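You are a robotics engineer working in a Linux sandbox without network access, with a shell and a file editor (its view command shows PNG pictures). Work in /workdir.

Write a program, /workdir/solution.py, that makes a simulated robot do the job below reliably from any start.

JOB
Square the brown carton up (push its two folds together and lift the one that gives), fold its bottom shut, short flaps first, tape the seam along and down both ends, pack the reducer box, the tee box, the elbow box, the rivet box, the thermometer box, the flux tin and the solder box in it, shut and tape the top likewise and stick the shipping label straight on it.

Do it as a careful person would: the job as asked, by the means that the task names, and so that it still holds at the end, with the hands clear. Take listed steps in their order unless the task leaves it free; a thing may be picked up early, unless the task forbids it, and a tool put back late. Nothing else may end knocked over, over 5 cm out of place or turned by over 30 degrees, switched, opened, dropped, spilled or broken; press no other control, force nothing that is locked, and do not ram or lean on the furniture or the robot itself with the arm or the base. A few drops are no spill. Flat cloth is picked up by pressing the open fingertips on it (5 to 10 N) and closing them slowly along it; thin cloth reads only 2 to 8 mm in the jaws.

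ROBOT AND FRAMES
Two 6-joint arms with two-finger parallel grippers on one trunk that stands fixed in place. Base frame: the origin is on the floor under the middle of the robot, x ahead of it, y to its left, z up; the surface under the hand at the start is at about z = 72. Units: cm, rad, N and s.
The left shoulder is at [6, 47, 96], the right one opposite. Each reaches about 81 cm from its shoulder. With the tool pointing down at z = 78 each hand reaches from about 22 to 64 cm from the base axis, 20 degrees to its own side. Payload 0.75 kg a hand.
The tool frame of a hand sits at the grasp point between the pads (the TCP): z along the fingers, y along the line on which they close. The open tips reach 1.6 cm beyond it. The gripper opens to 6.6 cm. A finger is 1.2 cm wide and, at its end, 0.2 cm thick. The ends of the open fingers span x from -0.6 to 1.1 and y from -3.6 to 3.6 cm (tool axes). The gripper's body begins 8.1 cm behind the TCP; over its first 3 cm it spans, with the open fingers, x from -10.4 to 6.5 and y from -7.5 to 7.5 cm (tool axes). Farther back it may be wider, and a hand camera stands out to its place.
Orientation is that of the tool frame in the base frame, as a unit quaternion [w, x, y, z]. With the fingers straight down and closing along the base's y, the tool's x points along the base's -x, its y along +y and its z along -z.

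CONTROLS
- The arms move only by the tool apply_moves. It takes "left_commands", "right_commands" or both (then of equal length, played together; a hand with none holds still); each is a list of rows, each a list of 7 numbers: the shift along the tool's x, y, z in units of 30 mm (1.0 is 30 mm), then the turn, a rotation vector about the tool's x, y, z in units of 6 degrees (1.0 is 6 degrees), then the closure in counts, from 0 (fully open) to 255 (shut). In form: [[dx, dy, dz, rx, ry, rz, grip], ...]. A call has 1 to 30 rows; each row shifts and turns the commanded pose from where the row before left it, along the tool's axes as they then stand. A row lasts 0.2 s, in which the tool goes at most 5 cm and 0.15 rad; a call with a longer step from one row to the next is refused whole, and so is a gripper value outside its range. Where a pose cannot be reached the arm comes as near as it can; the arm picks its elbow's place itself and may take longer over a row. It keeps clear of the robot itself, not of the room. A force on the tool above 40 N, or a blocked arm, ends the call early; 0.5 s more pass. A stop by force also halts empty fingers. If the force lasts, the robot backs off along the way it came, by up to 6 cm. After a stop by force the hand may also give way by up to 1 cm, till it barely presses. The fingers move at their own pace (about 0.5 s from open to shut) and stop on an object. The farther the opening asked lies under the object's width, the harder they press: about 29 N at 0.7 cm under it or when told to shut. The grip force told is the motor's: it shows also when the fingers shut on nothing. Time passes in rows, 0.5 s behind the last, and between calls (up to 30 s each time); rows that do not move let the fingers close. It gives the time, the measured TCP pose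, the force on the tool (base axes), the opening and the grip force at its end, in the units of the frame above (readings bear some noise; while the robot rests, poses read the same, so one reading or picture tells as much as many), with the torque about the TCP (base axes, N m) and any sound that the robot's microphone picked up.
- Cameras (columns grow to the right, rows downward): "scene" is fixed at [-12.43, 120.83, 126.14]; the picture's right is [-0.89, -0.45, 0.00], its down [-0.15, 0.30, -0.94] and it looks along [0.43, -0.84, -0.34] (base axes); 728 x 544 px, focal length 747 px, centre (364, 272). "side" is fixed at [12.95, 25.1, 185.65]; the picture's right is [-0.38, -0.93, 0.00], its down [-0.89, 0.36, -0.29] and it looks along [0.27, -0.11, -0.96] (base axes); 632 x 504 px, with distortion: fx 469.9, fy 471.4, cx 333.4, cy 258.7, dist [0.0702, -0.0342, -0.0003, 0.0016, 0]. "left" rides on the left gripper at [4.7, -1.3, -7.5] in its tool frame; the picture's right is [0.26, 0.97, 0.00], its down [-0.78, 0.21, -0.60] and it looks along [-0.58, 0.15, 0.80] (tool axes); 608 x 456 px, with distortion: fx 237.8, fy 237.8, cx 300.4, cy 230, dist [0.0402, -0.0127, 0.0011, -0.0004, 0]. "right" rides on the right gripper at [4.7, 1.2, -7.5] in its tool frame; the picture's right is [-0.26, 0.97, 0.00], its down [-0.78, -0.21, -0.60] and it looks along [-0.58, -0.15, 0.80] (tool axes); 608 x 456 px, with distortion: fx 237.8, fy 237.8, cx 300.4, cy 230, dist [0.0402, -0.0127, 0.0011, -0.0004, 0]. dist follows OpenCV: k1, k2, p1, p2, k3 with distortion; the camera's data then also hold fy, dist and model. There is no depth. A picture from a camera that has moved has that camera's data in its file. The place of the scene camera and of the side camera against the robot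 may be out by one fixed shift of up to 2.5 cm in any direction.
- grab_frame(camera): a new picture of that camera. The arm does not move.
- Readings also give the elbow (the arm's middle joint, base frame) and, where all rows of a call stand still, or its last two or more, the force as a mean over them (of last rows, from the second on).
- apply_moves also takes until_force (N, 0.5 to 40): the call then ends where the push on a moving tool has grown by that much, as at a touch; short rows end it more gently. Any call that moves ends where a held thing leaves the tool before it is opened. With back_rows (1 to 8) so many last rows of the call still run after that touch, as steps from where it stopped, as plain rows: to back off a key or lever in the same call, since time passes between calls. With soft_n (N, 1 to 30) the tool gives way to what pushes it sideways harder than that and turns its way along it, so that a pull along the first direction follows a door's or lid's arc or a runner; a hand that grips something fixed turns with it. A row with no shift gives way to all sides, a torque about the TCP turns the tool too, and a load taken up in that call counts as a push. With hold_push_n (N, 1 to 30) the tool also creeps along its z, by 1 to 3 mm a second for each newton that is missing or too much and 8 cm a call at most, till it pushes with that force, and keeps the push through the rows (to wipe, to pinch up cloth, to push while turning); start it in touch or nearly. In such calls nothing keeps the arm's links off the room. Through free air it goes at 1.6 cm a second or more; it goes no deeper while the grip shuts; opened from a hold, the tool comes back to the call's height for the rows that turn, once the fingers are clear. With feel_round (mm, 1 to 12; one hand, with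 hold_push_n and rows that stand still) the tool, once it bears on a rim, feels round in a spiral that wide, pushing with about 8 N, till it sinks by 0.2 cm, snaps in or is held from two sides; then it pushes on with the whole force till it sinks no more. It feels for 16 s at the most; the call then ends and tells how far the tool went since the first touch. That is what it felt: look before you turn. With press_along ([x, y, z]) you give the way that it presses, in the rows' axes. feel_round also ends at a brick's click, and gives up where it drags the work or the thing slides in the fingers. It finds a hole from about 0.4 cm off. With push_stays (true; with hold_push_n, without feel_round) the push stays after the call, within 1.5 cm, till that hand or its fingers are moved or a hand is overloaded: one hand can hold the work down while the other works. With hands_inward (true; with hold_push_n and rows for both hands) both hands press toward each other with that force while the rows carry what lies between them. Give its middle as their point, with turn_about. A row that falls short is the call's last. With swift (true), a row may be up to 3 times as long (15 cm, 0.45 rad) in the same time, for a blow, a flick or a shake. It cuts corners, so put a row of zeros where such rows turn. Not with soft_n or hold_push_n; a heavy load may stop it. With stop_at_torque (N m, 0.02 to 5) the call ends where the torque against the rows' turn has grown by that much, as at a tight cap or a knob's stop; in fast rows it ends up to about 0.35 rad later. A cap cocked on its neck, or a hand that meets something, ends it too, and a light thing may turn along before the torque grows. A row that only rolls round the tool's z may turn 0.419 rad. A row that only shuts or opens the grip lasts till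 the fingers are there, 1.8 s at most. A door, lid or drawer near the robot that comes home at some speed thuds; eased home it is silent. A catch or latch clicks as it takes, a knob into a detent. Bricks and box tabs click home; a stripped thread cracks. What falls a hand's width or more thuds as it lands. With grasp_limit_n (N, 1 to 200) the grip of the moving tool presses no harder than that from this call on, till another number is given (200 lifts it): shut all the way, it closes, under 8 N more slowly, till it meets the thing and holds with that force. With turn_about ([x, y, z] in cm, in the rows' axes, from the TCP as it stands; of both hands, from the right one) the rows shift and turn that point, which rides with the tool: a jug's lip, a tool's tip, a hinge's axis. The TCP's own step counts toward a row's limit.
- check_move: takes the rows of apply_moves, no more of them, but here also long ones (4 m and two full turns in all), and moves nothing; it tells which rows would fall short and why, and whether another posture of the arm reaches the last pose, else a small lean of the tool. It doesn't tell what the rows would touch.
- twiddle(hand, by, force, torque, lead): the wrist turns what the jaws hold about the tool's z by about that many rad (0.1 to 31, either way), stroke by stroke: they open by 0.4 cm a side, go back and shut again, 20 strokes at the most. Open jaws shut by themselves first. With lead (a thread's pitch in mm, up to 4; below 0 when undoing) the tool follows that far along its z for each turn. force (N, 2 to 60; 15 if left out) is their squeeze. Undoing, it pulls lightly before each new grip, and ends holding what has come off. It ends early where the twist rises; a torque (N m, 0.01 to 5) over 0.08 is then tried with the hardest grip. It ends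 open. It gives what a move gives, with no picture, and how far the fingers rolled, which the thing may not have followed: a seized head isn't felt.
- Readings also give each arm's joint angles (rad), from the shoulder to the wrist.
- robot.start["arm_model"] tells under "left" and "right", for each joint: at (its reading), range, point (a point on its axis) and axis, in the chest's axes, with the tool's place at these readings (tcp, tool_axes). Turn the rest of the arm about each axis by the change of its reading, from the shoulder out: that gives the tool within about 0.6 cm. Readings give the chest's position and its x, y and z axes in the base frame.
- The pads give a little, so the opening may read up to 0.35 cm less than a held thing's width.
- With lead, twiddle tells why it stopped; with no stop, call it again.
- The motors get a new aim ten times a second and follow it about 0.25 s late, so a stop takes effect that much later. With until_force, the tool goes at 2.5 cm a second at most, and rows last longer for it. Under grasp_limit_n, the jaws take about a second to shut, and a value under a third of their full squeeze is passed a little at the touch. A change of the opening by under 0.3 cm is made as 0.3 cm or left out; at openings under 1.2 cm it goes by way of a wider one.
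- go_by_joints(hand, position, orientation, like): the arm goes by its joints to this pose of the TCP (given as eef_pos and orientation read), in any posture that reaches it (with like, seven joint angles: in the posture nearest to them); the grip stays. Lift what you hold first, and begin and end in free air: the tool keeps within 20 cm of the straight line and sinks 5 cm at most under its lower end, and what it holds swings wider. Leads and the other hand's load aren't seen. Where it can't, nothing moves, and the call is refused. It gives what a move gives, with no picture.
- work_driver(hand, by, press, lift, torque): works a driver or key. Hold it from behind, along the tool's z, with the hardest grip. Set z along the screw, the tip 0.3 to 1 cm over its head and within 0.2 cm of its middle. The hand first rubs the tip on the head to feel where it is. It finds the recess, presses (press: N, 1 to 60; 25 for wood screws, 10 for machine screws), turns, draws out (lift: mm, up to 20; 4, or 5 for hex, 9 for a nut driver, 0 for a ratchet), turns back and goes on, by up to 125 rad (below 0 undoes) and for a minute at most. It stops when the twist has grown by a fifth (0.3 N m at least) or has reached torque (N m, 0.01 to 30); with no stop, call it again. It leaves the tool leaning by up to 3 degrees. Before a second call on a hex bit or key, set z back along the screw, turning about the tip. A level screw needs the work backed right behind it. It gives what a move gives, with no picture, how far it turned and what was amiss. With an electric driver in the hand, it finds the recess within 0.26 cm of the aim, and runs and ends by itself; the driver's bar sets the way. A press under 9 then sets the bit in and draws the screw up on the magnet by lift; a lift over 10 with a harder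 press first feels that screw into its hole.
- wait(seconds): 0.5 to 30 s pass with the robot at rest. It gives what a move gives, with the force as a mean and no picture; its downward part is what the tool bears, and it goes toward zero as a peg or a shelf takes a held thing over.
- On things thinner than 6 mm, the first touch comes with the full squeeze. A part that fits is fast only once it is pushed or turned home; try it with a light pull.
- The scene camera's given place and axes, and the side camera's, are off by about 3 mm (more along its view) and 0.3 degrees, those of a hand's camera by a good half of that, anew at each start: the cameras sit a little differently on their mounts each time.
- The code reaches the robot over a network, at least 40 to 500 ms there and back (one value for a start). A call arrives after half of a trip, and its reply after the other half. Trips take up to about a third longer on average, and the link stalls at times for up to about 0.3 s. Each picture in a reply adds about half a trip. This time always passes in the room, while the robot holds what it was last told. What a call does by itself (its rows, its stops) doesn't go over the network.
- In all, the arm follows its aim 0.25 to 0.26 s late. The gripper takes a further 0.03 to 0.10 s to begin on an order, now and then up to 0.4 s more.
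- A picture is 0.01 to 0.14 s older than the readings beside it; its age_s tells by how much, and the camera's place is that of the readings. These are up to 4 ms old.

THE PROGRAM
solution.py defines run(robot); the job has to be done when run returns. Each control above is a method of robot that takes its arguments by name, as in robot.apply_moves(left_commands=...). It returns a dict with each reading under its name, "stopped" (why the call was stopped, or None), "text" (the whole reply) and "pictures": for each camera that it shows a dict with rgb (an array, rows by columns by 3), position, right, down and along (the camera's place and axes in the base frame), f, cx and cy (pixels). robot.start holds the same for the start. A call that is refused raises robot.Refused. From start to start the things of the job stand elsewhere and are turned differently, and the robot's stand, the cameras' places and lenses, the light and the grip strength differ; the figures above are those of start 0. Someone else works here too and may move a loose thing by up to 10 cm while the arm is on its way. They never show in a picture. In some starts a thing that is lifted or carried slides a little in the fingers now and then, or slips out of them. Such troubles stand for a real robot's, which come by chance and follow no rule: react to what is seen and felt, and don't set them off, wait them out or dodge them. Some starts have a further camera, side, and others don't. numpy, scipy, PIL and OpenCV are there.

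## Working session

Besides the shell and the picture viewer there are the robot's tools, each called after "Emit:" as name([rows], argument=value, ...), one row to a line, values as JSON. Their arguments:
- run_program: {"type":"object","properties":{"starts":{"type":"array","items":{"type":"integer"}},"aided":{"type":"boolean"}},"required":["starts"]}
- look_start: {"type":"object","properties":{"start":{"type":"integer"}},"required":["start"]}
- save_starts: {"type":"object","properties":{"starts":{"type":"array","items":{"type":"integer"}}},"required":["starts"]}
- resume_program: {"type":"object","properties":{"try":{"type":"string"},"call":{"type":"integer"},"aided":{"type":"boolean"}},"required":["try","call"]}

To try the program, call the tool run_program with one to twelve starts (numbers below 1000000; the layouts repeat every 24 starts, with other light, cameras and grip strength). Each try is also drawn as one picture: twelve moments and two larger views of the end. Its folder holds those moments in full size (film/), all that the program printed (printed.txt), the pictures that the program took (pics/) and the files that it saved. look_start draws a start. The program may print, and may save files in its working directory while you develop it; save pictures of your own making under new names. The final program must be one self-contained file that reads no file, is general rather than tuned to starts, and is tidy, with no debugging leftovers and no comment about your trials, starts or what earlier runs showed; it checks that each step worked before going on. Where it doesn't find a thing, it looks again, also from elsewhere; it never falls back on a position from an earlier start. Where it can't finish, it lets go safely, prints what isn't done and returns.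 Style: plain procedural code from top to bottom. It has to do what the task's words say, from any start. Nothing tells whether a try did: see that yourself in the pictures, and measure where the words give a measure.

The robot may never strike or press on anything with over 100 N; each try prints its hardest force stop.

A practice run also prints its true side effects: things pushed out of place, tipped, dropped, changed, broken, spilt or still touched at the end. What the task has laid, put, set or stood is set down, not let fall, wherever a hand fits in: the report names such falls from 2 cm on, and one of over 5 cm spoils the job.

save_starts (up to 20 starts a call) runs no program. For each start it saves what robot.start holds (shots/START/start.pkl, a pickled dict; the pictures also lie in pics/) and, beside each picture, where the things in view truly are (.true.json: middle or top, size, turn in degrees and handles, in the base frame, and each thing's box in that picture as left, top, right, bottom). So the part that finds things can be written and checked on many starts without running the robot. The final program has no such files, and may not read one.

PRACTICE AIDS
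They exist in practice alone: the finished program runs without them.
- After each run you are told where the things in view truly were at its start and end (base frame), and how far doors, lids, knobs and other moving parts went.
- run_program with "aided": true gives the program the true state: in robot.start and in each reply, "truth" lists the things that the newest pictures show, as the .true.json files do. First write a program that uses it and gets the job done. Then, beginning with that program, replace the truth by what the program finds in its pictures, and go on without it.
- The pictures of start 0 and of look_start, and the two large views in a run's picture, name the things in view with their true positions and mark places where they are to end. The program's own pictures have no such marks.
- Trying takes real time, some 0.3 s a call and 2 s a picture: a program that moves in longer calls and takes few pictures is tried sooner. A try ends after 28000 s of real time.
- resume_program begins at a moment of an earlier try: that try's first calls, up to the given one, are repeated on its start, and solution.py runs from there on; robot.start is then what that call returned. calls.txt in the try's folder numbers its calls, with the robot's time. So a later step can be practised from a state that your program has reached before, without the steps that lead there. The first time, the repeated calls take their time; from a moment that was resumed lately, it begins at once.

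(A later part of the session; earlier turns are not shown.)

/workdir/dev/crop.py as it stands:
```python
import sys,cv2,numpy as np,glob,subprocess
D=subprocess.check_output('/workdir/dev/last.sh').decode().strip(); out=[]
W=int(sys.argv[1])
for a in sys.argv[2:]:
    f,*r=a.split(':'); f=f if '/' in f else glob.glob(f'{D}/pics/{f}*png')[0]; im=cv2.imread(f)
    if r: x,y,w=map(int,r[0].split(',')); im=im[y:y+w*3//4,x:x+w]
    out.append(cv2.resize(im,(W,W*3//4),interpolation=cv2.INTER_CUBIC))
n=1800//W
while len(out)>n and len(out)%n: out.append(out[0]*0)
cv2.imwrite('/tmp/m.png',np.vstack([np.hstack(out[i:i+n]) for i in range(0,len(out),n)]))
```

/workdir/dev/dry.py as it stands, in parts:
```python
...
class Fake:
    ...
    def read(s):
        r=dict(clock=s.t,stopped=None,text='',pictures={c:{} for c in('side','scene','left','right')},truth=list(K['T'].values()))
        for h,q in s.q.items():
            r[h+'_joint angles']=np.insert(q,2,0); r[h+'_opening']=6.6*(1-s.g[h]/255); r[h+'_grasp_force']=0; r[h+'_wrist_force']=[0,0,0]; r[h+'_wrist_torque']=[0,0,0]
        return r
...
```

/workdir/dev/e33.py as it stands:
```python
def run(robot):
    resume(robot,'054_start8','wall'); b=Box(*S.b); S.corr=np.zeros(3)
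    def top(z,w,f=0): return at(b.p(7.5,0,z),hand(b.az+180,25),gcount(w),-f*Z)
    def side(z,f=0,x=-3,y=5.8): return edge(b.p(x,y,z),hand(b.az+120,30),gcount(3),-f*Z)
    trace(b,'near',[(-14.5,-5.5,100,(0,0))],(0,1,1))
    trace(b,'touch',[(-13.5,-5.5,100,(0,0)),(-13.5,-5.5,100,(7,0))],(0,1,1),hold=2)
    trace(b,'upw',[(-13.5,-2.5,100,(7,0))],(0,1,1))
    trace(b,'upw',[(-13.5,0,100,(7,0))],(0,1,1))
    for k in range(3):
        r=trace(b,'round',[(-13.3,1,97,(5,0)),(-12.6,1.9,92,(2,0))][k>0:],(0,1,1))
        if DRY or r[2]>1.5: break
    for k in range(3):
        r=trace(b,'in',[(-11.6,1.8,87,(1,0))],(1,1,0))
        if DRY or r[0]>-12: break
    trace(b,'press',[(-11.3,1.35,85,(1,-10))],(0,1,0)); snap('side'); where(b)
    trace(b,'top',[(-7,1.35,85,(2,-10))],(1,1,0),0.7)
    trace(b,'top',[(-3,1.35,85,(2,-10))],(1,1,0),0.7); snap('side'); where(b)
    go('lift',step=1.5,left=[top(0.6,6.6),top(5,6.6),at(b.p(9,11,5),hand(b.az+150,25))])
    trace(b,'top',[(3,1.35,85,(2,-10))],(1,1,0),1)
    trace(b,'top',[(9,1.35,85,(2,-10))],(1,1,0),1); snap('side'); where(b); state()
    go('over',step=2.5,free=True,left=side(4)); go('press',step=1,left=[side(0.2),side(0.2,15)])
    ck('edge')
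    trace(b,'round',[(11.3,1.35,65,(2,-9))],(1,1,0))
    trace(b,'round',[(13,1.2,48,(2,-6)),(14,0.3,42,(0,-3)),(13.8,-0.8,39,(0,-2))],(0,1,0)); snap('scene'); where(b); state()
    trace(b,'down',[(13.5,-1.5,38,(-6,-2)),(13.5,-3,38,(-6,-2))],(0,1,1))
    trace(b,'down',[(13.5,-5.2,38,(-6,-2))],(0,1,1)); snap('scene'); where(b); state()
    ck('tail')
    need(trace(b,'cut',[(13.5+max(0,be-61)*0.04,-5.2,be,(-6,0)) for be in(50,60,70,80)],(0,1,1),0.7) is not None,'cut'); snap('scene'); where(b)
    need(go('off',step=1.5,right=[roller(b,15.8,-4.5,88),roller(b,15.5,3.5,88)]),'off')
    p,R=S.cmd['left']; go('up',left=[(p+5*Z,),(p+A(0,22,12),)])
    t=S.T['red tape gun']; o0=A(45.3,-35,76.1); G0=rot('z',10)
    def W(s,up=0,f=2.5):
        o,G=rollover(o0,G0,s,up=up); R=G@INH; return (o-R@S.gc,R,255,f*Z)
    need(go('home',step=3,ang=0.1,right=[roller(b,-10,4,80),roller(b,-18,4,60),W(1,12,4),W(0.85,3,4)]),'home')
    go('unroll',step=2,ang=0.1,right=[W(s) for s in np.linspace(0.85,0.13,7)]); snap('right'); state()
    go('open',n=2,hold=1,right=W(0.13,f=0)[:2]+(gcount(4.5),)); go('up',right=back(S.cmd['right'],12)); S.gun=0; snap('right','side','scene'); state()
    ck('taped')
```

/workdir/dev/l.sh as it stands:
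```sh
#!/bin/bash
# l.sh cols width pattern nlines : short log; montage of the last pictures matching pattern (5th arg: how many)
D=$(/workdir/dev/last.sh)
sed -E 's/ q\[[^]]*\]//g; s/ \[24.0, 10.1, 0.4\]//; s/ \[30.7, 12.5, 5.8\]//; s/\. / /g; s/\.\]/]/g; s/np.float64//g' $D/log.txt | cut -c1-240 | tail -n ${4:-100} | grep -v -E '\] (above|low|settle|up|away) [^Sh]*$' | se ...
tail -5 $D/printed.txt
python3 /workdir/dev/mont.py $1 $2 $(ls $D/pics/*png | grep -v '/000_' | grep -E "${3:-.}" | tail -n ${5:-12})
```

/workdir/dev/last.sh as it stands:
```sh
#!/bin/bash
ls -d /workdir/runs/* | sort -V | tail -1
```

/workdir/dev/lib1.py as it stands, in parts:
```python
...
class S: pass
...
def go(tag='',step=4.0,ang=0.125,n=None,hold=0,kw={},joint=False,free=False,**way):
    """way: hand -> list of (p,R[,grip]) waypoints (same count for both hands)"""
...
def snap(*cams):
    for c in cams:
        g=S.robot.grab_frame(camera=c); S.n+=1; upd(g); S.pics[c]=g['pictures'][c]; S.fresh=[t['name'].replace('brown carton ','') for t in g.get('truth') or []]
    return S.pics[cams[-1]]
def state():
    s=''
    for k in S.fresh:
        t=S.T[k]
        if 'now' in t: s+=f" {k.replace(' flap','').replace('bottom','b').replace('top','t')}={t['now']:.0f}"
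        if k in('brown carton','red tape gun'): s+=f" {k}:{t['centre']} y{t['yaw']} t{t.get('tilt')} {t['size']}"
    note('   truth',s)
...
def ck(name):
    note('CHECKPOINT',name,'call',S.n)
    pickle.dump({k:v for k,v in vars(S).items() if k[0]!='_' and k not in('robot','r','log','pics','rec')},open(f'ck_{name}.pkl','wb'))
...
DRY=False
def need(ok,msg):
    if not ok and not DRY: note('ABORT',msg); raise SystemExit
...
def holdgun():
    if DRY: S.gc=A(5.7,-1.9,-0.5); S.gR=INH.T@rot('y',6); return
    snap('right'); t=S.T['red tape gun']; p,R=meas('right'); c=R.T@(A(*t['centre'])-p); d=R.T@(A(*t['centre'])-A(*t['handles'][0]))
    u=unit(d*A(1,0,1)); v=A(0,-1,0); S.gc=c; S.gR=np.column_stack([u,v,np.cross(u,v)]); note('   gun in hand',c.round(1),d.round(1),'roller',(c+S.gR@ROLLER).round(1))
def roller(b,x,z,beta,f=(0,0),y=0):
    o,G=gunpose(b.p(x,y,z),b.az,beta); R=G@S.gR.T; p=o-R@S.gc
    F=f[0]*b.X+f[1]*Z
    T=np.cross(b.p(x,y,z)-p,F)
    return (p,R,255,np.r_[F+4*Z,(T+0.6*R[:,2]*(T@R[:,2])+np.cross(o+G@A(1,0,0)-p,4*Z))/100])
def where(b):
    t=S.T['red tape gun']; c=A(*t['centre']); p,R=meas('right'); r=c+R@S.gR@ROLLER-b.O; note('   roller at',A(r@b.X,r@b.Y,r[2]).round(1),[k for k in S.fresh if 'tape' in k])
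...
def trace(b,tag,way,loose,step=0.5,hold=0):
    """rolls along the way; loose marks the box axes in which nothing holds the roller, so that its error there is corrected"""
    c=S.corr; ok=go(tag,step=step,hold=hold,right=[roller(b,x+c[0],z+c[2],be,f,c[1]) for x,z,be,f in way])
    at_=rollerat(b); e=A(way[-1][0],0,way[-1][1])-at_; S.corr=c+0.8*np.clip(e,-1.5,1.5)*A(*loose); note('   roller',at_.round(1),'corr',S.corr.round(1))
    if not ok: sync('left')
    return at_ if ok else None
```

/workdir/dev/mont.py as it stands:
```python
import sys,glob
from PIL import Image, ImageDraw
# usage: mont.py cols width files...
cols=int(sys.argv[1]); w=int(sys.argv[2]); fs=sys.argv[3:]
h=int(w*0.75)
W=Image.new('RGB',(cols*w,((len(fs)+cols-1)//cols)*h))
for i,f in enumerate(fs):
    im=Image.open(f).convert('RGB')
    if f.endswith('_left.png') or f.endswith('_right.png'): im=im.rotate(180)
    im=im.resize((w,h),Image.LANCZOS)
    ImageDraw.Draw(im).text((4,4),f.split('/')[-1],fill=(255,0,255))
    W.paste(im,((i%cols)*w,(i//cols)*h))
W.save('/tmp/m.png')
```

```bash
cd /workdir; ls runs/055_start8/pics/*png | xargs -n1 basename | tr '\n' ' '; python3 dev/crop.py 600 474 477 454:260,110,160 459:250,140,180 478:280,80,200 469:300,180,240
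```

```text
451_side.png 454_side.png 459_side.png 464_scene.png 467_scene.png 469_scene.png 474_right.png 477_right.png 478_side.png 479_scene.png 
```

View /tmp/m.png

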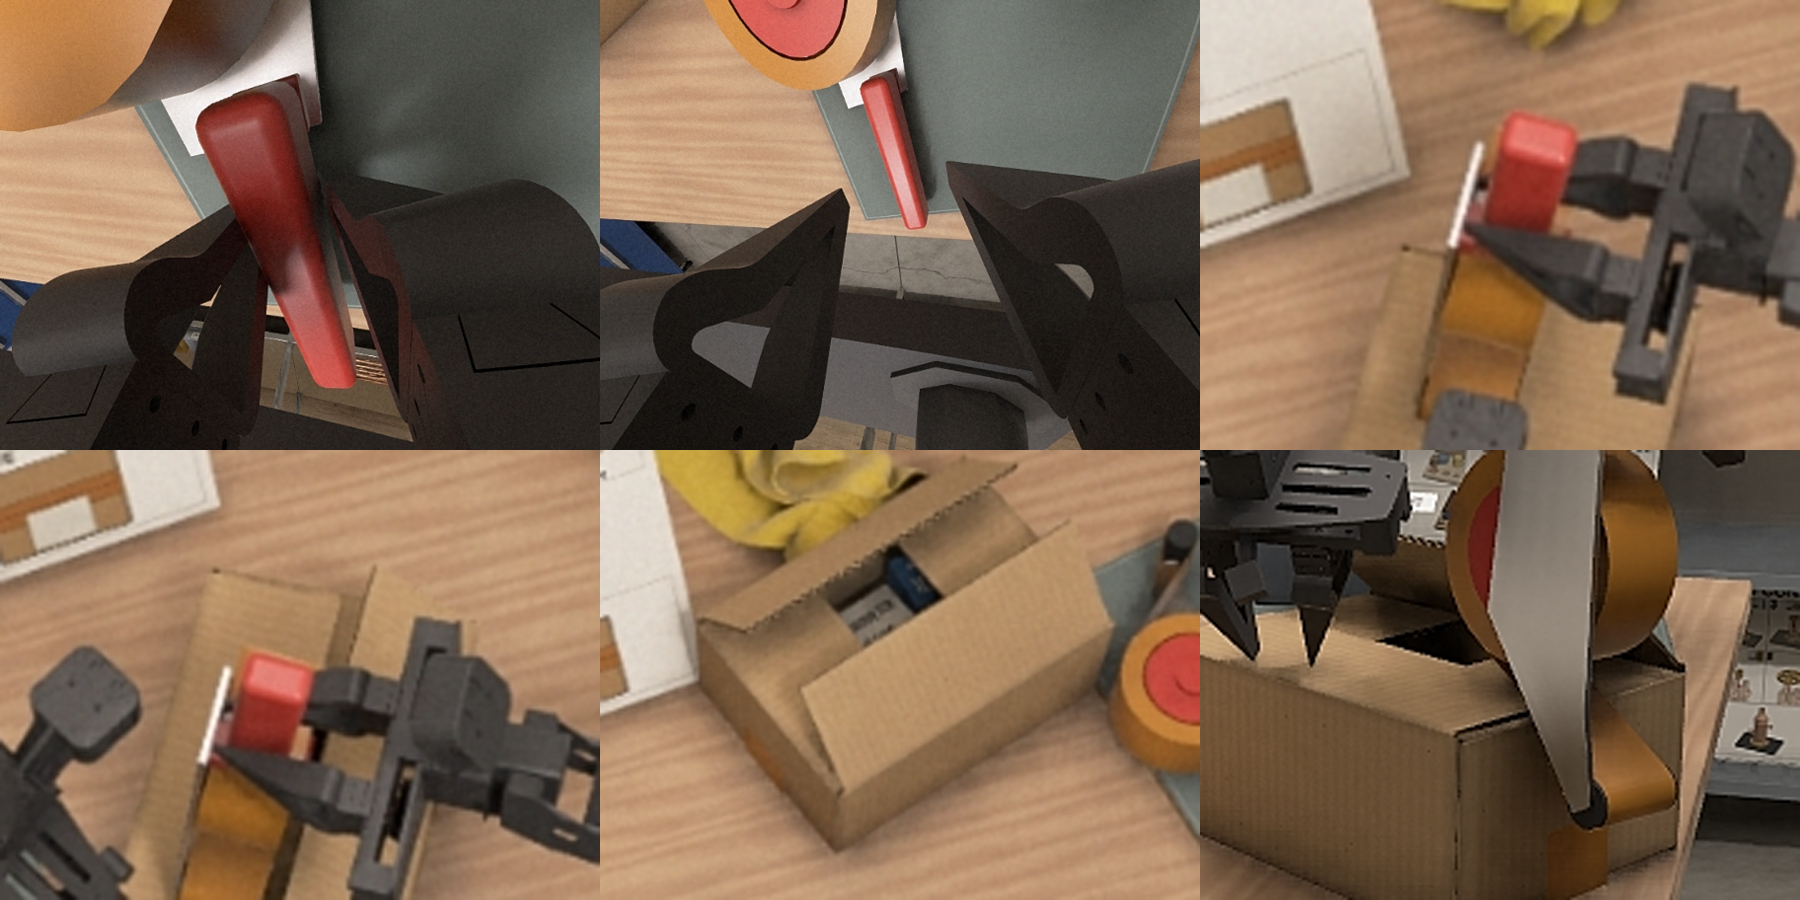

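```bash
cd /workdir; python3 - <<'EOF'
s=open('dev/e33.py').read()
s=s.replace("[(-14.5,-5.5,100,(0,0))]","[(-15.5,-3.8,100,(0,0))]").replace("[(-13.5,-5.5,100,(0,0)),(-13.5,-5.5,100,(7,0))]","[(-13.5,-3.8,100,(0,0)),(-13.5,-3.8,100,(7,0))]").replace("(-13.5,-2.5,100,(7,0))","(-13.5,-2,100,(7,0))")
s=s.replace("    go('lift',step=1.5,left","    need('rip' in S.r['text'] or DRY,'no tape'); ck('half')\n    go('lift',step=1.5,left").replace("-5.2","-4.2")
s=s.replace("[roller(b,-10,4,80),roller(b,-18,4,60),","[roller(b,5,5,85),roller(b,-18,6,80),roller(b,-24,6,60),")
open('dev/e33.py','w').write(s)
EOF
cat dev/lib1.py dev/e33.py > solution.py; python3 dev/dry.py 054_start8 wall | tail -3
```

```text
limit right [ 0.11  0.23  2.05 -2.98 -0.87 -0.22]
CHECKPOINT taped call 411
time 69
```

Emit:
resume_program(try="054_start8", call=375, aided=true)

```text
start 8: the program ran to its end; ended at 765 s after 11 calls; force stops 0; side effects: order gun is still touched; carton back top is still touched; carton front top is still touched; picture: runs/056_start8/film.png
truly, at the start (base frame, cm): brown carton middle [45.4, 2.7, 72.2], turned -90.0 degrees; reducer box middle [32.1, 45.3, 75.2], turned 9.0 degrees; brown carton inside top [41.0, 2.7, 80.8], turned -90.0 degrees; tee box middle [42.4, 46.7, 74.8], turned 4.0 degrees; elbow box middle [33.1, 37.6, 74.6], turned 8.0 degrees; rivet box middle [43.5, 39.0, 74.5], turned 11.0 degrees; thermometer box middle [34.2, 29.9, 74.7], turned 5.0 degrees; flux tin middle [44.5, 31.2, 74.6], turned 7.0 degrees; solder box middle [35.2, 22.1, 75.0], turned 10.0 degrees; shipping label middle [54.9, -49.4, 80.7], turned -80.0 degrees; brown carton front bottom flap middle [36.1, 2.7, 72.2], turned to 0.0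 degrees (shut 90.0, open 0.0); brown carton left bottom flap middle [36.4, 6.2, 72.9], turned to 0.0 degrees (shut 90.0, open 0.0); brown carton back bottom flap middle [36.1, -14.3, 73.2], turned to 0.0 degrees (shut 90.0, open 0.0); brown carton left wall middle [45.4, 6.2, 72.9], turned to 2.0 degrees (shut 90.0, open 0.0); order board middle [38.8, 34.4, 72.6], turned 7.0 degrees; brown carton back wall middle [45.5, -14.3, 73.2], turned to 178.0 degrees (shut 90.0, open 0.0)
truly, at the end (base frame, cm): brown carton middle [43.9, 9.1, 77.2], turned -33.0 degrees; shipping label middle [54.9, -49.4, 80.7], turned -81.0 degrees; brown carton left top flap middle [32.9, 6.1, 81.9], turned to 90.0 degrees (shut 90.0, open 0.0); brown carton left wall middle [29.2, 8.4, 77.2], turned to 87.8 degrees (shut 90.0, open 0.0); red tape gun middle [45.4, -1.1, 98.1], turned 26.0 degrees; brown carton front top flap middle [41.5, 5.5, 82.3], turned to 90.3 degrees (shut 90.0, open 0.0); brown carton back top flap middle [37.3, -2.1, 82.3], turned to 90.3 degrees (shut 90.0, open 0.0); brown carton back wall middle [34.9, -5.7, 77.2], turned to 92.2 degrees (shut 90.0, open 0.0); brown carton front bottom flap middle [41.5, 5.5, 72.2], turned to 90.1 degrees (shut 90.0, open 0.0); brown carton right top flap middle [45.9, -2.8, 81.9], turned to 90.0 degrees (shut 90.0, open 0.0); brown carton right wall middle [49.6, -5.0, 77.2], turned to 87.8 degrees (shut 90.0, open 0.0); order board middle [38.8, 34.4, 72.6], turned 7.0 degrees; carton leaflet middle [71.7, 20.6, 85.3], turned -88.0 degrees
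truly, parts that move: brown carton front bottom flap turns from 90 (shut) to 0 (open) degrees: 0 at the start, 0 to 90.1 on the way, 90.1 at the end; brown carton left bottom flap turns from 90 (shut) to 0 (open) degrees: 0 at the start, 0 to 0 on the way, 0 at the end; brown carton back bottom flap turns from 90 (shut) to 0 (open) degrees: 0 at the start, 0 to 0 on the way, 0 at the end; brown carton left wall turns from 90 (shut) to 0 (open) degrees: 2 at the start, 2 to 87.8 on the way, 87.8 at the end; brown carton back wall turns from 90 (shut) to 0 (open) degrees: 178 at the start, 92.2 to 178 on the way, 92.2 at the end; brown carton left top flap turns from 90 (shut) to 0 (open) degrees: 90 at the start, 90 to 90 on the way, 90 at the end; brown carton front top flap turns from 90 (shut) to 0 (open) degrees: 90.3 at the start, 90.3 to 90.3 on the way, 90.3 at the end; brown carton back top flap turns from 90 (shut) to 0 (open) degrees: 90.3 at the start, 90.3 to 90.3 on the way, 90.3 at the end
```

```bash
cd /workdir; dev/l.sh 3 500 'side|scene' 70 9 | grep -v -E 'CLEAR|truth'
```

```text
[376 746] near r p[58.7 -9.5 96.7] d[0.2 -0.1 -1.1] a1 F[2 2 -9] o2.2
   roller [-15.5  -0.3  -4.8] corr [0  0.2 0.8]
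[377 749] touch r p[56.5 -7.5 97.5] d[-0.5 0.5 -1.1] a2 F[9 1 -9] o2.2 heard: rip
   roller [-12.1   0.2  -3.8] corr [0  0.1 0.8]
[378 751] upw r p[56.4 -7.5 99.3] d[-0.5 0.7 -1.2] a3 F[5 -1 -11] o2.3
   roller [-11.7   0.2  -2 ] corr [ 0  -0.1  0.8]
[379 753] upw r p[56.3 -7.4 101.3] d[-0.5 0.9 -1.1] a3 F[7 0 -9] o2.3
   roller [-11.6   0.2   0 ] corr [ 0  -0.2  0.8]
[380 756] round r p[53.3 -6 104 ] d[-0.4 0.5 -1 ] a3 F[8 6 -6] o2.2
   roller [-11   -0.4   1.9] corr [0  0.1 0.8]
[381 758] in r p[51.5 -4.6 104 ] d[-0 0.2 -1.2] a2 F[8 6 -7] o2.2
   roller [-10.8  -0.2   1.5] corr [-0.6  0.2  0.8]
[382 760] press r p[51.3 -4.4 104.1] d[-0 -0 -0.7] a2 F[4 3 7] o2.2
   roller [-11.1  -0    1.5] corr [-0.6  0.3  0.8]
   roller at [-10.7   0.6   1.3] ['gun']
[384 762] top r p[47.5 -1.9 104.1] d[-0.2 0.1 -0.7] a2 F[6 4 3] o2.2
   roller [-6.9 -0.1  1.5] corr [-0.7  0.3  0.8]
[385 765] top r p[44.2 0.4 104.1] d[-0.3 0.2 -0.7] a2 F[4 4 2] o2.2 heard: snap
   roller [-2.8 -0   1.5] corr [-0.8  0.4  0.8]
   roller at [-2.3  0.7  1.4] ['gun']
ABORT no tape
```

```bash
cd /workdir; for r in 041 042; do echo == $r; sed -E 's/ q\[[^]]*\]//g' runs/${r}_start8/log.txt | cut -c1-160 | grep -v -E 'truth|CLEAR' | head -44; done
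```

```text
== 041
[188 321] lift l p[42. 17.7 97.4] d[0.2 0.1 0.3] a1 F[-5. 4. -2.] o6.6
[190 326] top r p[30.2 14.3 111.2] d[-0.3 -0.2 -0.3] a2 F[-1. -8. -1.] o2.2 heard: snap
   roller at [10.  -0.1  1.4] ['red tape gun']
[192 329] over l p[47.8 6.4 96.1] d[0.5 0.3 0.3] a1 F[-9. 5. -1.] o3.0
[194 332] press l p[47.6 6.3 92.9] d[0.3 0.2 0.9] a1 F[-8. 7. 24.] o3.1
CHECKPOINT edge call 194
[195 338] round r p[25.6 20.4 108.2] d[2.2 -0.9 1. ] a3 F[-0. -10. -2.] o2.2
   roller at [12.   1.1  1.1] ['red tape gun']
[197 341] down r p[22.6 21.5 105.8] d[-0.9 0.2 3.8] a8 F[-4. 8. 12.] o2.2
   roller at [12.8  1.2  0.5] ['red tape gun']
CHECKPOINT tail call 198
[199 344] cut55 r p[24.6 19.2 108.1] d[-1.1 0. 4.3] a7 F[-5. 10. 10.] o2.3
   roller at [13.2  1.2  0.6] ['red tape gun']
[201 346] cut65 r p[27.9 16.6 110.3] d[0.1 -0.4 5.2] a7 F[-2. 8. 14.] o2.2
   roller at [12.8  1.8  1. ] ['red tape gun']
[203 348] cut75 r p[31.7 13.6 111.3] d[1.7 -1.3 5.5] a6 F[0. 5. 14.] o2.2
   roller at [12.2  2.   1. ] ['red tape gun']
[205 351] off r p[27.6 17.7 107.1] d[0.9 -0.5 2.6] a6 F[1. -8. 5.] o2.2 heard: rip, snap
CHECKPOINT cut call 207
== 042
[175 300] turn r p[63.1 -16.9 101.7] d[0.2 -0. 1.6] a2 F[-7. -2. -2.] o2.2
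[176 303] touch r p[61.3 -14.6 99.9] d[-0.3 0.9 -0.3] a1 F[8. -1. -7.] o2.2
   roller at [-13.1   0.2  -5.5] ['red tape gun']
[178 306] upw r p[61. -14.1 102. ] d[-0.6 1.4 -0.7] a2 F[5. -2. -11.] o2.2
[179 308] upw r p[61. -14.1 104.6] d[-0.5 1.4 -0.5] a2 F[4. -2. -9.] o2.3
   roller at [-12.8   0.2  -0.9] ['red tape gun']
[181 315] round r p[50.6 -5. 108.8] d[0.3 -0.3 -3.1] a3 F[8. 6. -5.] o2.2
[182 317] round r p[48.5 -2.9 108.8] d[0.7 -0.6 -3. ] a3 F[4. 2. -5.] o2.2
   roller at [-13.4  -0.8  -1.6] ['red tape gun']
[184 320] top r p[47.6 -2.1 109.3] d[1.9 -1.8 -2.6] a5 F[-2. -7. -3.] o2.2 heard: rip
[185 322] top r p[46.2 -0.5 109.5] d[2.2 -1.9 -2.4] a5 F[-0. -9. -3.] o2.3
[186 324] top r p[44.4 1.5 110. ] d[2.2 -1.7 -1.9] a6 F[1. -8. -0.] o2.4 heard: rip
   roller at [-7.1 -0.2  0.8] ['red tape gun']
CHECKPOINT half call 187
[188 327] lift r p[41.9 3.3 112.4] d[-0.2 0.1 -1.1] a1 F[1. 3. -8.] o2.2 heard: rip
[189 328] lift r p[41.8 3.4 117.5] d[-0.4 0.3 -1. ] a1 F[1. 3. -7.] o2.2
[190 332] away r p[41.6 -13.2 118. ] d[0. -0.3 -0.8] a1 F[5. 5. -4.] o2.2 heard: snap
```

```bash
cd /workdir; sed -i 's/-10))/-15))/g; s/(2,-9)/(2,-12)/; s/-3.8,100/-3,100/g' dev/e33.py; sed -i 's/(-13.5,-2,100,(7,0))/(-13.5,-1.5,100,(7,0))/' dev/e33.py; grep -n "trace(" dev/e33.py | cut -c1-150; cat dev/lib1.py dev/e33.py > solution.py
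```

```text
5:    trace(b,'near',[(-15.5,-3,100,(0,0))],(0,1,1))
6:    trace(b,'touch',[(-13.5,-3,100,(0,0)),(-13.5,-3,100,(7,0))],(0,1,1),hold=2)
7:    trace(b,'upw',[(-13.5,-1.5,100,(7,0))],(0,1,1))
8:    trace(b,'upw',[(-13.5,0,100,(7,0))],(0,1,1))
10:        r=trace(b,'round',[(-13.3,1,97,(5,0)),(-12.6,1.9,92,(2,0))][k>0:],(0,1,1))
13:        r=trace(b,'in',[(-11.6,1.8,87,(1,0))],(1,1,0))
15:    trace(b,'press',[(-11.3,1.35,85,(1,-15))],(0,1,0)); snap('side'); where(b)
16:    trace(b,'top',[(-7,1.35,85,(2,-15))],(1,1,0),0.7)
17:    trace(b,'top',[(-3,1.35,85,(2,-15))],(1,1,0),0.7); snap('side'); where(b)
20:    trace(b,'top',[(3,1.35,85,(2,-15))],(1,1,0),1)
21:    trace(b,'top',[(9,1.35,85,(2,-15))],(1,1,0),1); snap('side'); where(b); state()
24:    trace(b,'round',[(11.3,1.35,65,(2,-12))],(1,1,0))
25:    trace(b,'round',[(13,1.2,48,(2,-6)),(14,0.3,42,(0,-3)),(13.8,-0.8,39,(0,-2))],(0,1,0)); snap('scene'); where(b); state()
26:    trace(b,'down',[(13.5,-1.5,38,(-6,-2)),(13.5,-3,38,(-6,-2))],(0,1,1))
27:    trace(b,'down',[(13.5,-4.2,38,(-6,-2))],(0,1,1)); snap('scene'); where(b); state()
29:    need(trace(b,'cut',[(13.5+max(0,be-61)*0.04,-4.2,be,(-6,0)) for be in(50,60,70,80)],(0,1,1),0.7) is not None,'cut'); snap('scene'); where(b)
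```

Emit:
resume_program(try="054_start8", call=375, aided=true)

```text
start 8: the program ran to its end; ended at 766 s after 11 calls; force stops 0; side effects: order gun is still touched; carton back top is still touched; carton front top is still touched; picture: runs/057_start8/film.png
truly, at the start (base frame, cm): brown carton middle [45.4, 2.7, 72.2], turned -90.0 degrees; reducer box middle [32.1, 45.3, 75.2], turned 9.0 degrees; brown carton inside top [41.0, 2.7, 80.8], turned -90.0 degrees; tee box middle [42.4, 46.7, 74.8], turned 4.0 degrees; elbow box middle [33.1, 37.6, 74.6], turned 8.0 degrees; rivet box middle [43.5, 39.0, 74.5], turned 11.0 degrees; thermometer box middle [34.2, 29.9, 74.7], turned 5.0 degrees; flux tin middle [44.5, 31.2, 74.6], turned 7.0 degrees; solder box middle [35.2, 22.1, 75.0], turned 10.0 degrees; shipping label middle [54.9, -49.4, 80.7], turned -80.0 degrees; brown carton front bottom flap middle [36.1, 2.7, 72.2], turned to 0.0 degrees (shut 90.0, open 0.0); brown carton left bottom flap middle [36.4, 6.2, 72.9], turned to 0.0 degrees (shut 90.0, open 0.0); brown carton back bottom flap middle [36.1, -14.3, 73.2], turned to 0.0 degrees (shut 90.0, open 0.0); brown carton left wall middle [45.4, 6.2, 72.9], turned to 2.0 degrees (shut 90.0, open 0.0); order board middle [38.8, 34.4, 72.6], turned 7.0 degrees; brown carton back wall middle [45.5, -14.3, 73.2], turned to 178.0 degrees (shut 90.0, open 0.0)
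truly, at the end (base frame, cm): brown carton middle [43.9, 9.1, 77.2], turned -33.0 degrees; shipping label middle [54.9, -49.4, 80.7], turned -81.0 degrees; brown carton left top flap middle [32.9, 6.1, 81.9], turned to 90.0 degrees (shut 90.0, open 0.0); brown carton left wall middle [29.2, 8.4, 77.2], turned to 87.8 degrees (shut 90.0, open 0.0); red tape gun middle [45.1, -1.0, 98.2], turned 15.0 degrees; brown carton front top flap middle [41.5, 5.5, 82.3], turned to 90.3 degrees (shut 90.0, open 0.0); brown carton back top flap middle [37.3, -2.1, 82.3], turned to 90.3 degrees (shut 90.0, open 0.0); brown carton back wall middle [34.9, -5.7, 77.2], turned to 92.2 degrees (shut 90.0, open 0.0); brown carton front bottom flap middle [41.5, 5.5, 72.2], turned to 90.1 degrees (shut 90.0, open 0.0); brown carton right top flap middle [45.9, -2.8, 81.9], turned to 90.0 degrees (shut 90.0, open 0.0); brown carton right wall middle [49.6, -5.0, 77.2], turned to 87.8 degrees (shut 90.0, open 0.0); order board middle [38.8, 34.4, 72.6], turned 7.0 degrees; carton leaflet middle [71.7, 20.6, 85.3], turned -88.0 degrees
truly, parts that move: brown carton front bottom flap turns from 90 (shut) to 0 (open) degrees: 0 at the start, 0 to 90.1 on the way, 90.1 at the end; brown carton left bottom flap turns from 90 (shut) to 0 (open) degrees: 0 at the start, 0 to 0 on the way, 0 at the end; brown carton back bottom flap turns from 90 (shut) to 0 (open) degrees: 0 at the start, 0 to 0 on the way, 0 at the end; brown carton left wall turns from 90 (shut) to 0 (open) degrees: 2 at the start, 2 to 87.8 on the way, 87.8 at the end; brown carton back wall turns from 90 (shut) to 0 (open) degrees: 178 at the start, 92.2 to 178 on the way, 92.2 at the end; brown carton left top flap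 turns from 90 (shut) to 0 (open) degrees: 90 at the start, 90 to 90 on the way, 90 at the end; brown carton front top flap turns from 90 (shut) to 0 (open) degrees: 90.3 at the start, 90.3 to 90.3 on the way, 90.3 at the end; brown carton back top flap turns from 90 (shut) to 0 (open) degrees: 90.3 at the start, 90.3 to 90.3 on the way, 90.3 at the end
```

```bash
cd /workdir; dev/l.sh 3 500 'side|scene' 70 9 | grep -v -E 'CLEAR|truth'
```

```text
[376 747] near r p[58.8 -9.6 97.6] d[0.2 -0.2 -1 ] a1 F[4 3 -9] o2.2
   roller [-15.6  -0.3  -4 ] corr [0  0.3 0.8]
[377 750] touch r p[56.5 -7.5 98.4] d[-0.5 0.6 -1 ] a2 F[10 2 -8] o2.3 heard: rip
   roller [-12    0.3  -2.9] corr [0  0  0.7]
[378 751] upw r p[56.3 -7.5 99.5] d[-0.6 0.8 -1.3] a3 F[9 2 -11] o2.3
   roller [-11.7   0.1  -1.8] corr [ 0  -0   0.9]
[379 753] upw r p[56.3 -7.4 101.6] d[-0.5 0.9 -0.9] a3 F[6 0 -10] o2.3
   roller [-11.5   0.3   0.4] corr [ 0  -0.2  0.6]
[380 756] round r p[53.2 -6 103.9] d[-0.5 0.5 -1 ] a3 F[8 6 -6] o2.2
   roller [-10.9  -0.3   1.8] corr [0  0  0.7]
[381 758] in r p[51.4 -4.7 104.1] d[-0.1 0 -0.9] a2 F[7 5 -7] o2.2
   roller [-10.8  -0.3   1.6] corr [-0.6  0.3  0.7]
[382 760] press r p[51.1 -4.3 104.1] d[-0.3 0 -0.6] a2 F[1 -0 13] o2.2
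   roller [-11.2  -0.1   1.5] corr [-0.6  0.4  0.7]
   roller at [-10.9   0.5   1.4] ['gun']
[384 763] top r p[47.7 -2.1 104.2] d[-0.1 -0.2 -0.5] a1 F[6 3 8] o2.2
   roller [-7.7 -0   1.5] corr [-0.1  0.4  0.7]
[385 766] top r p[43.8 0.6 104.2] d[-0.2 0 -0.5] a1 F[4 2 6] o2.2 heard: snap
   roller [-2.9 -0   1.6] corr [-0.2  0.4  0.7]
   roller at [-2.4  0.6  1.4] ['gun']
ABORT no tape
```

```bash
cd /workdir; python3 - <<'EOF'
s=open('dev/e33.py').read()
i=s.index("    need('rip' in")
s=s[:i]+"""    trace(b,'top',[(1,1.35,85,(2,-12))],(1,1,0),0.7)
    trace(b,'back',[(1,3,85,(0,0)),(-11.5,3,85,(0,0))],(1,1,0),2)
    trace(b,'press',[(-11.5,1.35,85,(0,0)),(-11.5,1.35,85,(1,-12))],(0,1,0))
    for x in(-9,-6,-3): trace(b,'top',[(x,1.35,85,(2,-12))],(1,1,0),0.7)
    ck('half'); snap('side','left')
    go('off',step=2,right=[roller(b,-3,6,85),roller(b,-25,6,70)]); snap('side','right')
    go('left',step=2,left=[top(0.6,6.6),top(8,6.6)]); 
    go('look',step=3,right=[roller(b,-25,6,40,y=-5),roller(b,-25,3,15,y=-12)]); snap('right','side'); state()
"""
open('dev/e34.py','w').write(s)
EOF
cat dev/lib1.py dev/e34.py > solution.py;  python3 dev/dry.py 054_start8 wall
```

```text
CHECKPOINT half call 392
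time 39
```

Emit:
resume_program(try="054_start8", call=375, aided=true)

```text
start 8: the program ran to its end; ended at 793 s after 26 calls; force stops 0; side effects: order gun is still touched; picture: runs/058_start8/film.png
truly, at the start (base frame, cm): brown carton middle [45.4, 2.7, 72.2], turned -90.0 degrees; reducer box middle [32.1, 45.3, 75.2], turned 9.0 degrees; brown carton inside top [41.0, 2.7, 80.8], turned -90.0 degrees; tee box middle [42.4, 46.7, 74.8], turned 4.0 degrees; elbow box middle [33.1, 37.6, 74.6], turned 8.0 degrees; rivet box middle [43.5, 39.0, 74.5], turned 11.0 degrees; thermometer box middle [34.2, 29.9, 74.7], turned 5.0 degrees; flux tin middle [44.5, 31.2, 74.6], turned 7.0 degrees; solder box middle [35.2, 22.1, 75.0], turned 10.0 degrees; shipping label middle [54.9, -49.4, 80.7], turned -80.0 degrees; brown carton front bottom flap middle [36.1, 2.7, 72.2], turned to 0.0 degrees (shut 90.0, open 0.0); brown carton left bottom flap middle [36.4, 6.2, 72.9], turned to 0.0 degrees (shut 90.0, open 0.0); brown carton back bottom flap middle [36.1, -14.3, 73.2], turned to 0.0 degrees (shut 90.0, open 0.0); brown carton left wall middle [45.4, 6.2, 72.9], turned to 2.0 degrees (shut 90.0, open 0.0); order board middle [38.8, 34.4, 72.6], turned 7.0 degrees; brown carton back wall middle [45.5, -14.3, 73.2], turned to 178.0 degrees (shut 90.0, open 0.0)
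truly, at the end (base frame, cm): brown carton middle [43.9, 9.1, 77.2], turned -33.0 degrees; shipping label middle [54.9, -49.4, 80.7], turned -81.0 degrees; red tape gun middle [43.8, -14.6, 93.4], turned -26.0 degrees; brown carton left top flap middle [32.9, 6.1, 82.0], turned to 88.9 degrees (shut 90.0, open 0.0); brown carton front top flap middle [42.0, 6.2, 84.9], turned to 53.1 degrees (shut 90.0, open 0.0); brown carton back top flap middle [36.8, -2.9, 84.9], turned to 53.1 degrees (shut 90.0, open 0.0); brown carton left wall middle [29.2, 8.3, 77.2], turned to 87.8 degrees (shut 90.0, open 0.0); brown carton right top flap middle [45.9, -2.8, 82.0], turned to 88.9 degrees (shut 90.0, open 0.0); brown carton back wall middle [34.9, -5.8, 77.2], turned to 92.2 degrees (shut 90.0, open 0.0); brown carton right wall middle [49.6, -5.0, 77.2], turned to 87.8 degrees (shut 90.0, open 0.0); brown carton front bottom flap middle [41.5, 5.5, 72.2], turned to 90.0 degrees (shut 90.0, open 0.0); brown carton back bottom flap middle [37.3, -2.2, 72.2], turned to 90.0 degrees (shut 90.0, open 0.0); brown carton right bottom flap middle [45.9, -2.8, 72.5], turned to 89.8 degrees (shut 90.0, open 0.0); order board middle [38.8, 34.4, 72.6], turned 7.0 degrees; tape board middle [46.9, -43.6, 72.6], turned -81.0 degrees; carton leaflet middle [71.7, 20.6, 85.3], turned -88.0 degrees
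truly, parts that move: brown carton front bottom flap turns from 90 (shut) to 0 (open) degrees: 0 at the start, 0 to 90.1 on the way, 90 at the end; brown carton left bottom flap turns from 90 (shut) to 0 (open) degrees: 0 at the start, 0 to 0 on the way, 0 at the end; brown carton back bottom flap turns from 90 (shut) to 0 (open) degrees: 0 at the start, 0 to 90 on the way, 90 at the end; brown carton left wall turns from 90 (shut) to 0 (open) degrees: 2 at the start, 2 to 87.8 on the way, 87.8 at the end; brown carton back wall turns from 90 (shut) to 0 (open) degrees: 178 at the start, 92.2 to 178 on the way, 92.2 at the end; brown carton left top flap turns from 90 (shut) to 0 (open) degrees: 90 at the start, 88.9 to 90 on the way, 88.9 at the end; brown carton front top flap turns from 90 (shut) to 0 (open) degrees: 90.3 at the start, 53.1 to 90.3 on the way, 53.1 at the end; brown carton back top flap turns from 90 (shut) to 0 (open) degrees: 90.3 at the start, 53.1 to 90.3 on the way, 53.1 at the end
```

```bash
cd /workdir; dev/l.sh 3 600 '.' 70 6 | grep -v -E 'CLEAR'
```

```text
[376 747] near r p[58.7 -9.5 97.5] d[0.2 -0.1 -1.1] a1 F[1 2 -9] o2.2
   roller [-15.5  -0.2  -4 ] corr [0  0.2 0.8]
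[377 750] touch r p[56.6 -7.6 98.4] d[-0.4 0.6 -1 ] a2 F[10 2 -9] o2.3 heard: rip
   roller [-12.1   0.3  -2.9] corr [ 0  -0   0.7]
[378 751] upw r p[56.3 -7.5 99.6] d[-0.6 0.8 -1.2] a3 F[10 2 -10] o2.3
   roller [-11.7   0.1  -1.7] corr [ 0  -0.1  0.8]
[379 753] upw r p[56.2 -7.4 101.4] d[-0.6 1 -1 ] a3 F[7 0 -9] o2.3
   roller [-11.5   0.3   0.2] corr [ 0  -0.3  0.7]
[380 756] round r p[53.3 -6.1 104 ] d[-0.4 0.4 -0.9] a3 F[8 6 -6] o2.2
   roller [-10.9  -0.5   1.9] corr [0  0.1 0.7]
[381 758] in r p[51.4 -4.6 104.2] d[-0.1 0.1 -0.9] a2 F[8 6 -7] o2.2
   roller [-10.7  -0.2   1.7] corr [-0.7  0.2  0.7]
[382 760] press r p[51.1 -4.4 104.1] d[-0.2 0.1 -0.5] a2 F[2 0 12] o2.2
   roller [-11.2  -0.1   1.5] corr [-0.7  0.3  0.7]
   roller at [-10.9   0.6   1.4] ['gun']
[384 763] top r p[47.6 -2.1 104.2] d[-0.2 -0 -0.5] a1 F[5 2 7] o2.2
   roller [-7.6 -0.1  1.5] corr [-0.2  0.3  0.7]
[385 766] top r p[43.8 0.5 104.1] d[-0.2 0 -0.5] a1 F[4 2 6] o2.2 heard: snap
   roller [-2.9 -0.2  1.5] corr [-0.3  0.5  0.7]
   roller at [-2.4  0.6  1.3] ['gun']
[387 768] top r p[40.7 2.6 104.1] d[-0.2 -0.1 -0.6] a2 F[4 2 4] o2.2
   roller [ 1.2 -0.1  1.5] corr [-0.5  0.5  0.7]
[388 772] back r p[52 -4.6 106.1] d[0.4 -0.4 -0.3] a1 F[-6 -4 -3] o2.2
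   roller [-12.5   0.3   3.4] corr [0.2 0.2 0.7]
[389 774] press r p[50.7 -4.2 104.2] d[-0.1 -0.2 -0.5] a1 F[1 0 9] o2.2
   roller [-11.2  -0.1   1.5] corr [0.2 0.3 0.7]
[390 776] top r p[48.5 -2.6 104.2] d[-0.2 -0 -0.5] a1 F[6 2 6] o2.2
   roller [-8.3 -0   1.6] corr [-0.3  0.3  0.7]
[391 778] top r p[46.5 -1.2 104.2] d[-0.2 0 -0.5] a1 F[5 3 4] o2.2
   roller [-5.9  0   1.5] corr [-0.4  0.3  0.7]
[392 780] top r p[44.1 0.2 104.1] d[-0.2 -0.1 -0.5] a2 F[5 3 6] o2.2
   roller [-2.9 -0.1  1.5] corr [-0.6  0.4  0.7]
CHECKPOINT half call 392
[395 785] off r p[57.9 -9.3 108.2] d[0.2 -0.5 -0.2] a1 F[-7 -4 -4] o2.2
[398 789] left l p[32.4 6 91.4] d[-0.2 -0.2 -0.3] a1 F[-0 -0 -4] o6.6
[399 792] look r p[38.7 -10.9 93.4] d[-0 -0.1 -0.1] a2 F[1 1 -1] o2.2
   truth  C:[43.9, 9.1, 77.2] y-33.0 t90 gun:[43.8, -14.6, 93.4] y-26.0 t92 left t=89 front t=53 back t=53 left wall=88 right t=89 right wall=88 front b=90 back b=90 right b=90
```

View /tmp/m.png

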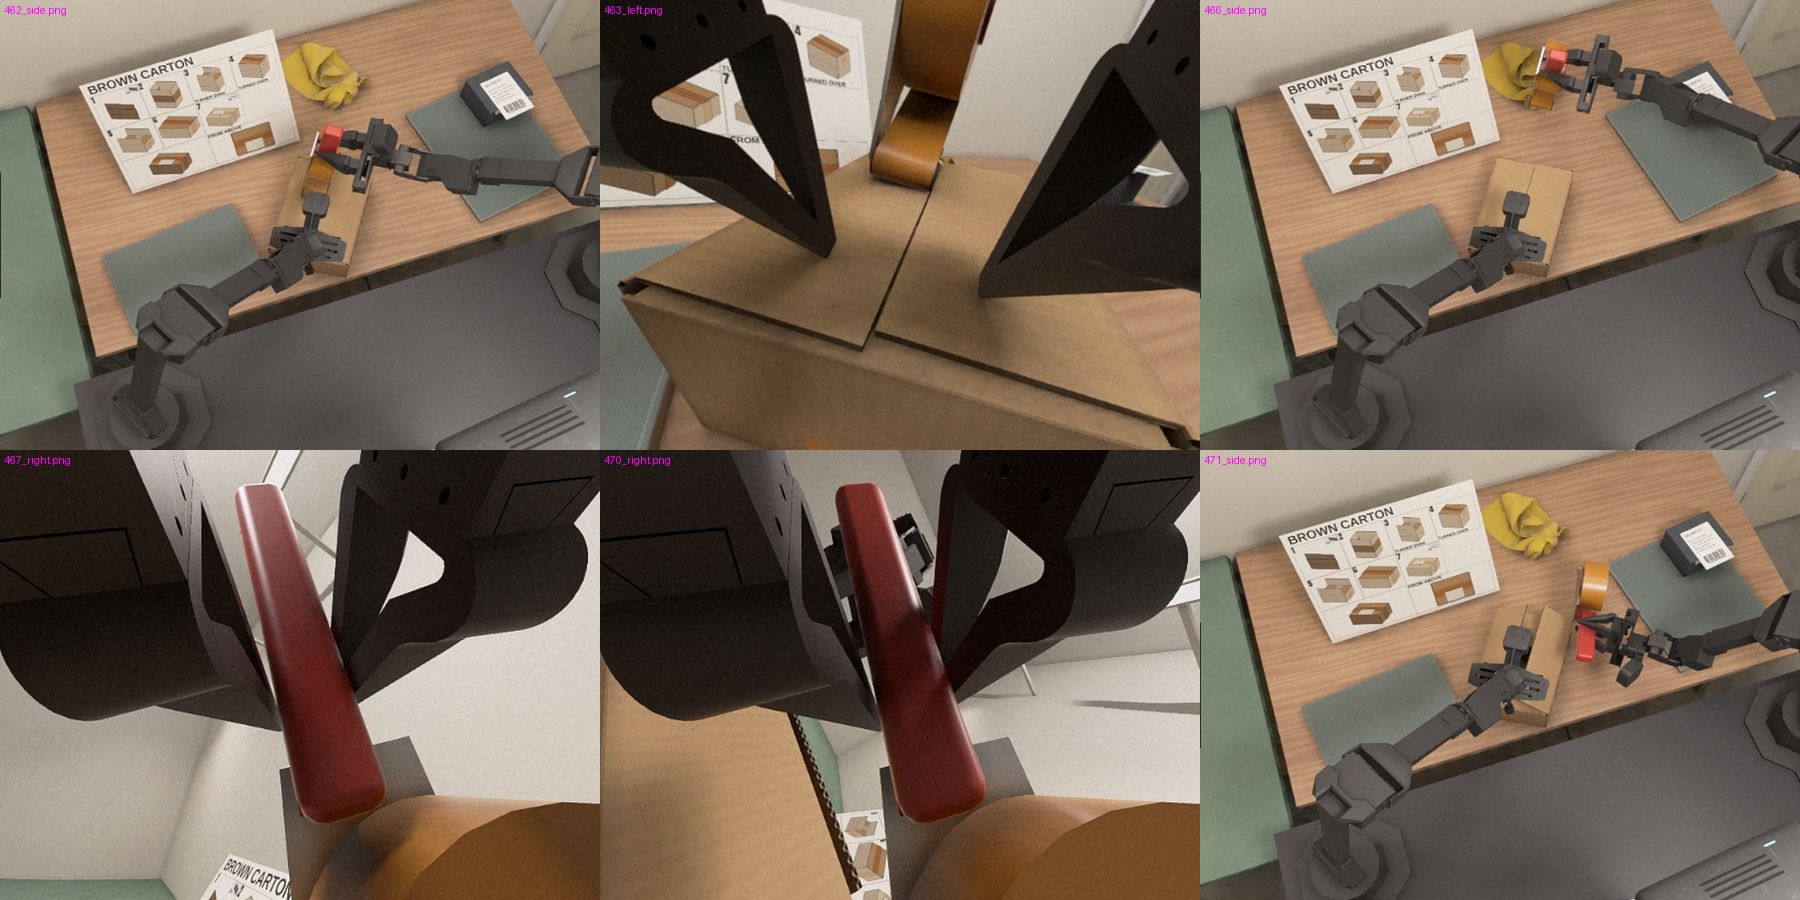

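```bash
cd /workdir
python3 - <<'EOF'
s=open('dev/e33.py').read()
s=s.replace("def run(robot):","def peek():\n    a,b=S.gc,S.gR; holdgun(); S.gc,S.gR=a,b\ndef run(robot):")
s=s.replace("(0,1,1))\n    trace(b,'touch'","(0,1,1)); holdgun()\n    trace(b,'touch'").replace("(0,1,1),hold=2)","(0,1,1),hold=2); peek()").replace("[(-13.5,0,100,(7,0))],(0,1,1))","[(-13.5,0,100,(7,0))],(0,1,1)); peek()")
s=s.replace("        if DRY or r[2]>1.5: break\n","        if DRY or r[2]>1.5: break\n    holdgun(); snap('left')\n").replace("[(-11.6,1.8,87,(1,0))],(1,1,0))","[(-11.8,2.3,87,(0,0))],(1,1,1))").replace("-15))","-13))")
s=s.replace("(0,1,0)); snap('side'); where(b)","(0,1,0)); snap('left'); peek()").replace("(1,1,0),0.7); snap('side'); where(b)","(1,1,0),0.7); snap('left'); peek()")
s=s.replace("(1,1,0),1); snap('side'); where(b)","(1,1,0),1); peek(); snap('side'); where(b)")
open('dev/e35.py','w').write(s)
EOF
cat dev/lib1.py dev/e35.py > solution.py;  python3 dev/dry.py 054_start8 wall | tail -2
```

```text
CHECKPOINT taped call 412
time 69
```

Emit:
resume_program(try="054_start8", call=375, aided=true)

```text
start 8: the program ran to its end; ended at 832 s after 44 calls; force stops 0; side effects: none; picture: runs/059_start8/film.png
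truly, at the start (base frame, cm): brown carton middle [45.4, 2.7, 72.2], turned -90.0 degrees; reducer box middle [32.1, 45.3, 75.2], turned 9.0 degrees; brown carton inside top [41.0, 2.7, 80.8], turned -90.0 degrees; tee box middle [42.4, 46.7, 74.8], turned 4.0 degrees; elbow box middle [33.1, 37.6, 74.6], turned 8.0 degrees; rivet box middle [43.5, 39.0, 74.5], turned 11.0 degrees; thermometer box middle [34.2, 29.9, 74.7], turned 5.0 degrees; flux tin middle [44.5, 31.2, 74.6], turned 7.0 degrees; solder box middle [35.2, 22.1, 75.0], turned 10.0 degrees; shipping label middle [54.9, -49.4, 80.7], turned -80.0 degrees; brown carton front bottom flap middle [36.1, 2.7, 72.2], turned to 0.0 degrees (shut 90.0, open 0.0); brown carton left bottom flap middle [36.4, 6.2, 72.9], turned to 0.0 degrees (shut 90.0, open 0.0); brown carton back bottom flap middle [36.1, -14.3, 73.2], turned to 0.0 degrees (shut 90.0, open 0.0); brown carton left wall middle [45.4, 6.2, 72.9], turned to 2.0 degrees (shut 90.0, open 0.0); order board middle [38.8, 34.4, 72.6], turned 7.0 degrees; brown carton back wall middle [45.5, -14.3, 73.2], turned to 178.0 degrees (shut 90.0, open 0.0)
truly, at the end (base frame, cm): brown carton middle [43.8, 9.2, 77.2], turned -33.0 degrees; shipping label middle [54.9, -49.4, 80.7], turned -81.0 degrees; red tape gun middle [45.4, -35.6, 76.1], turned 12.0 degrees; tape board middle [46.9, -43.6, 72.6], turned -81.0 degrees; label feeder middle [57.5, -49.0, 76.9], turned -81.0 degrees; order board middle [38.8, 34.4, 72.6], turned 7.0 degrees; brown carton front top flap middle [41.5, 5.6, 82.3], turned to 90.3 degrees (shut 90.0, open 0.0); brown carton left top flap middle [32.9, 6.2, 81.9], turned to 90.0 degrees (shut 90.0, open 0.0); carton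 leaflet middle [71.7, 20.6, 85.3], turned -88.0 degrees; brown carton left wall middle [29.2, 8.4, 77.2], turned to 87.8 degrees (shut 90.0, open 0.0); brown carton front bottom flap middle [41.5, 5.6, 72.2], turned to 90.0 degrees (shut 90.0, open 0.0); brown carton right top flap middle [45.9, -2.6, 81.9], turned to 90.0 degrees (shut 90.0, open 0.0); brown carton back top flap middle [37.3, -2.0, 82.3], turned to 90.0 degrees (shut 90.0, open 0.0); brown carton back wall middle [34.9, -5.7, 77.2], turned to 92.2 degrees (shut 90.0, open 0.0); brown carton right wall middle [49.6, -4.9, 77.2], turned to 87.8 degrees (shut 90.0, open 0.0); brown carton back bottom flap middle [37.3, -2.0, 72.2], turned to 90.0 degrees (shut 90.0, open 0.0)
truly, parts that move: brown carton front bottom flap turns from 90 (shut) to 0 (open) degrees: 0 at the start, 0 to 90.1 on the way, 90 at the end; brown carton left bottom flap turns from 90 (shut) to 0 (open) degrees: 0 at the start, 0 to 0 on the way, 0 at the end; brown carton back bottom flap turns from 90 (shut) to 0 (open) degrees: 0 at the start, 0 to 90 on the way, 90 at the end; brown carton left wall turns from 90 (shut) to 0 (open) degrees: 2 at the start, 2 to 87.8 on the way, 87.8 at the end; brown carton back wall turns from 90 (shut) to 0 (open) degrees: 178 at the start, 92.2 to 178 on the way, 92.2 at the end; brown carton left top flap turns from 90 (shut) to 0 (open) degrees: 90 at the start, 90 to 90 on the way, 90 at the end; brown carton front top flap turns from 90 (shut) to 0 (open) degrees: 90.3 at the start, 90.3 to 90.3 on the way, 90.3 at the end; brown carton back top flap turns from 90 (shut) to 0 (open) degrees: 90.3 at the start, 90 to 90.3 on the way, 90 at the end
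```

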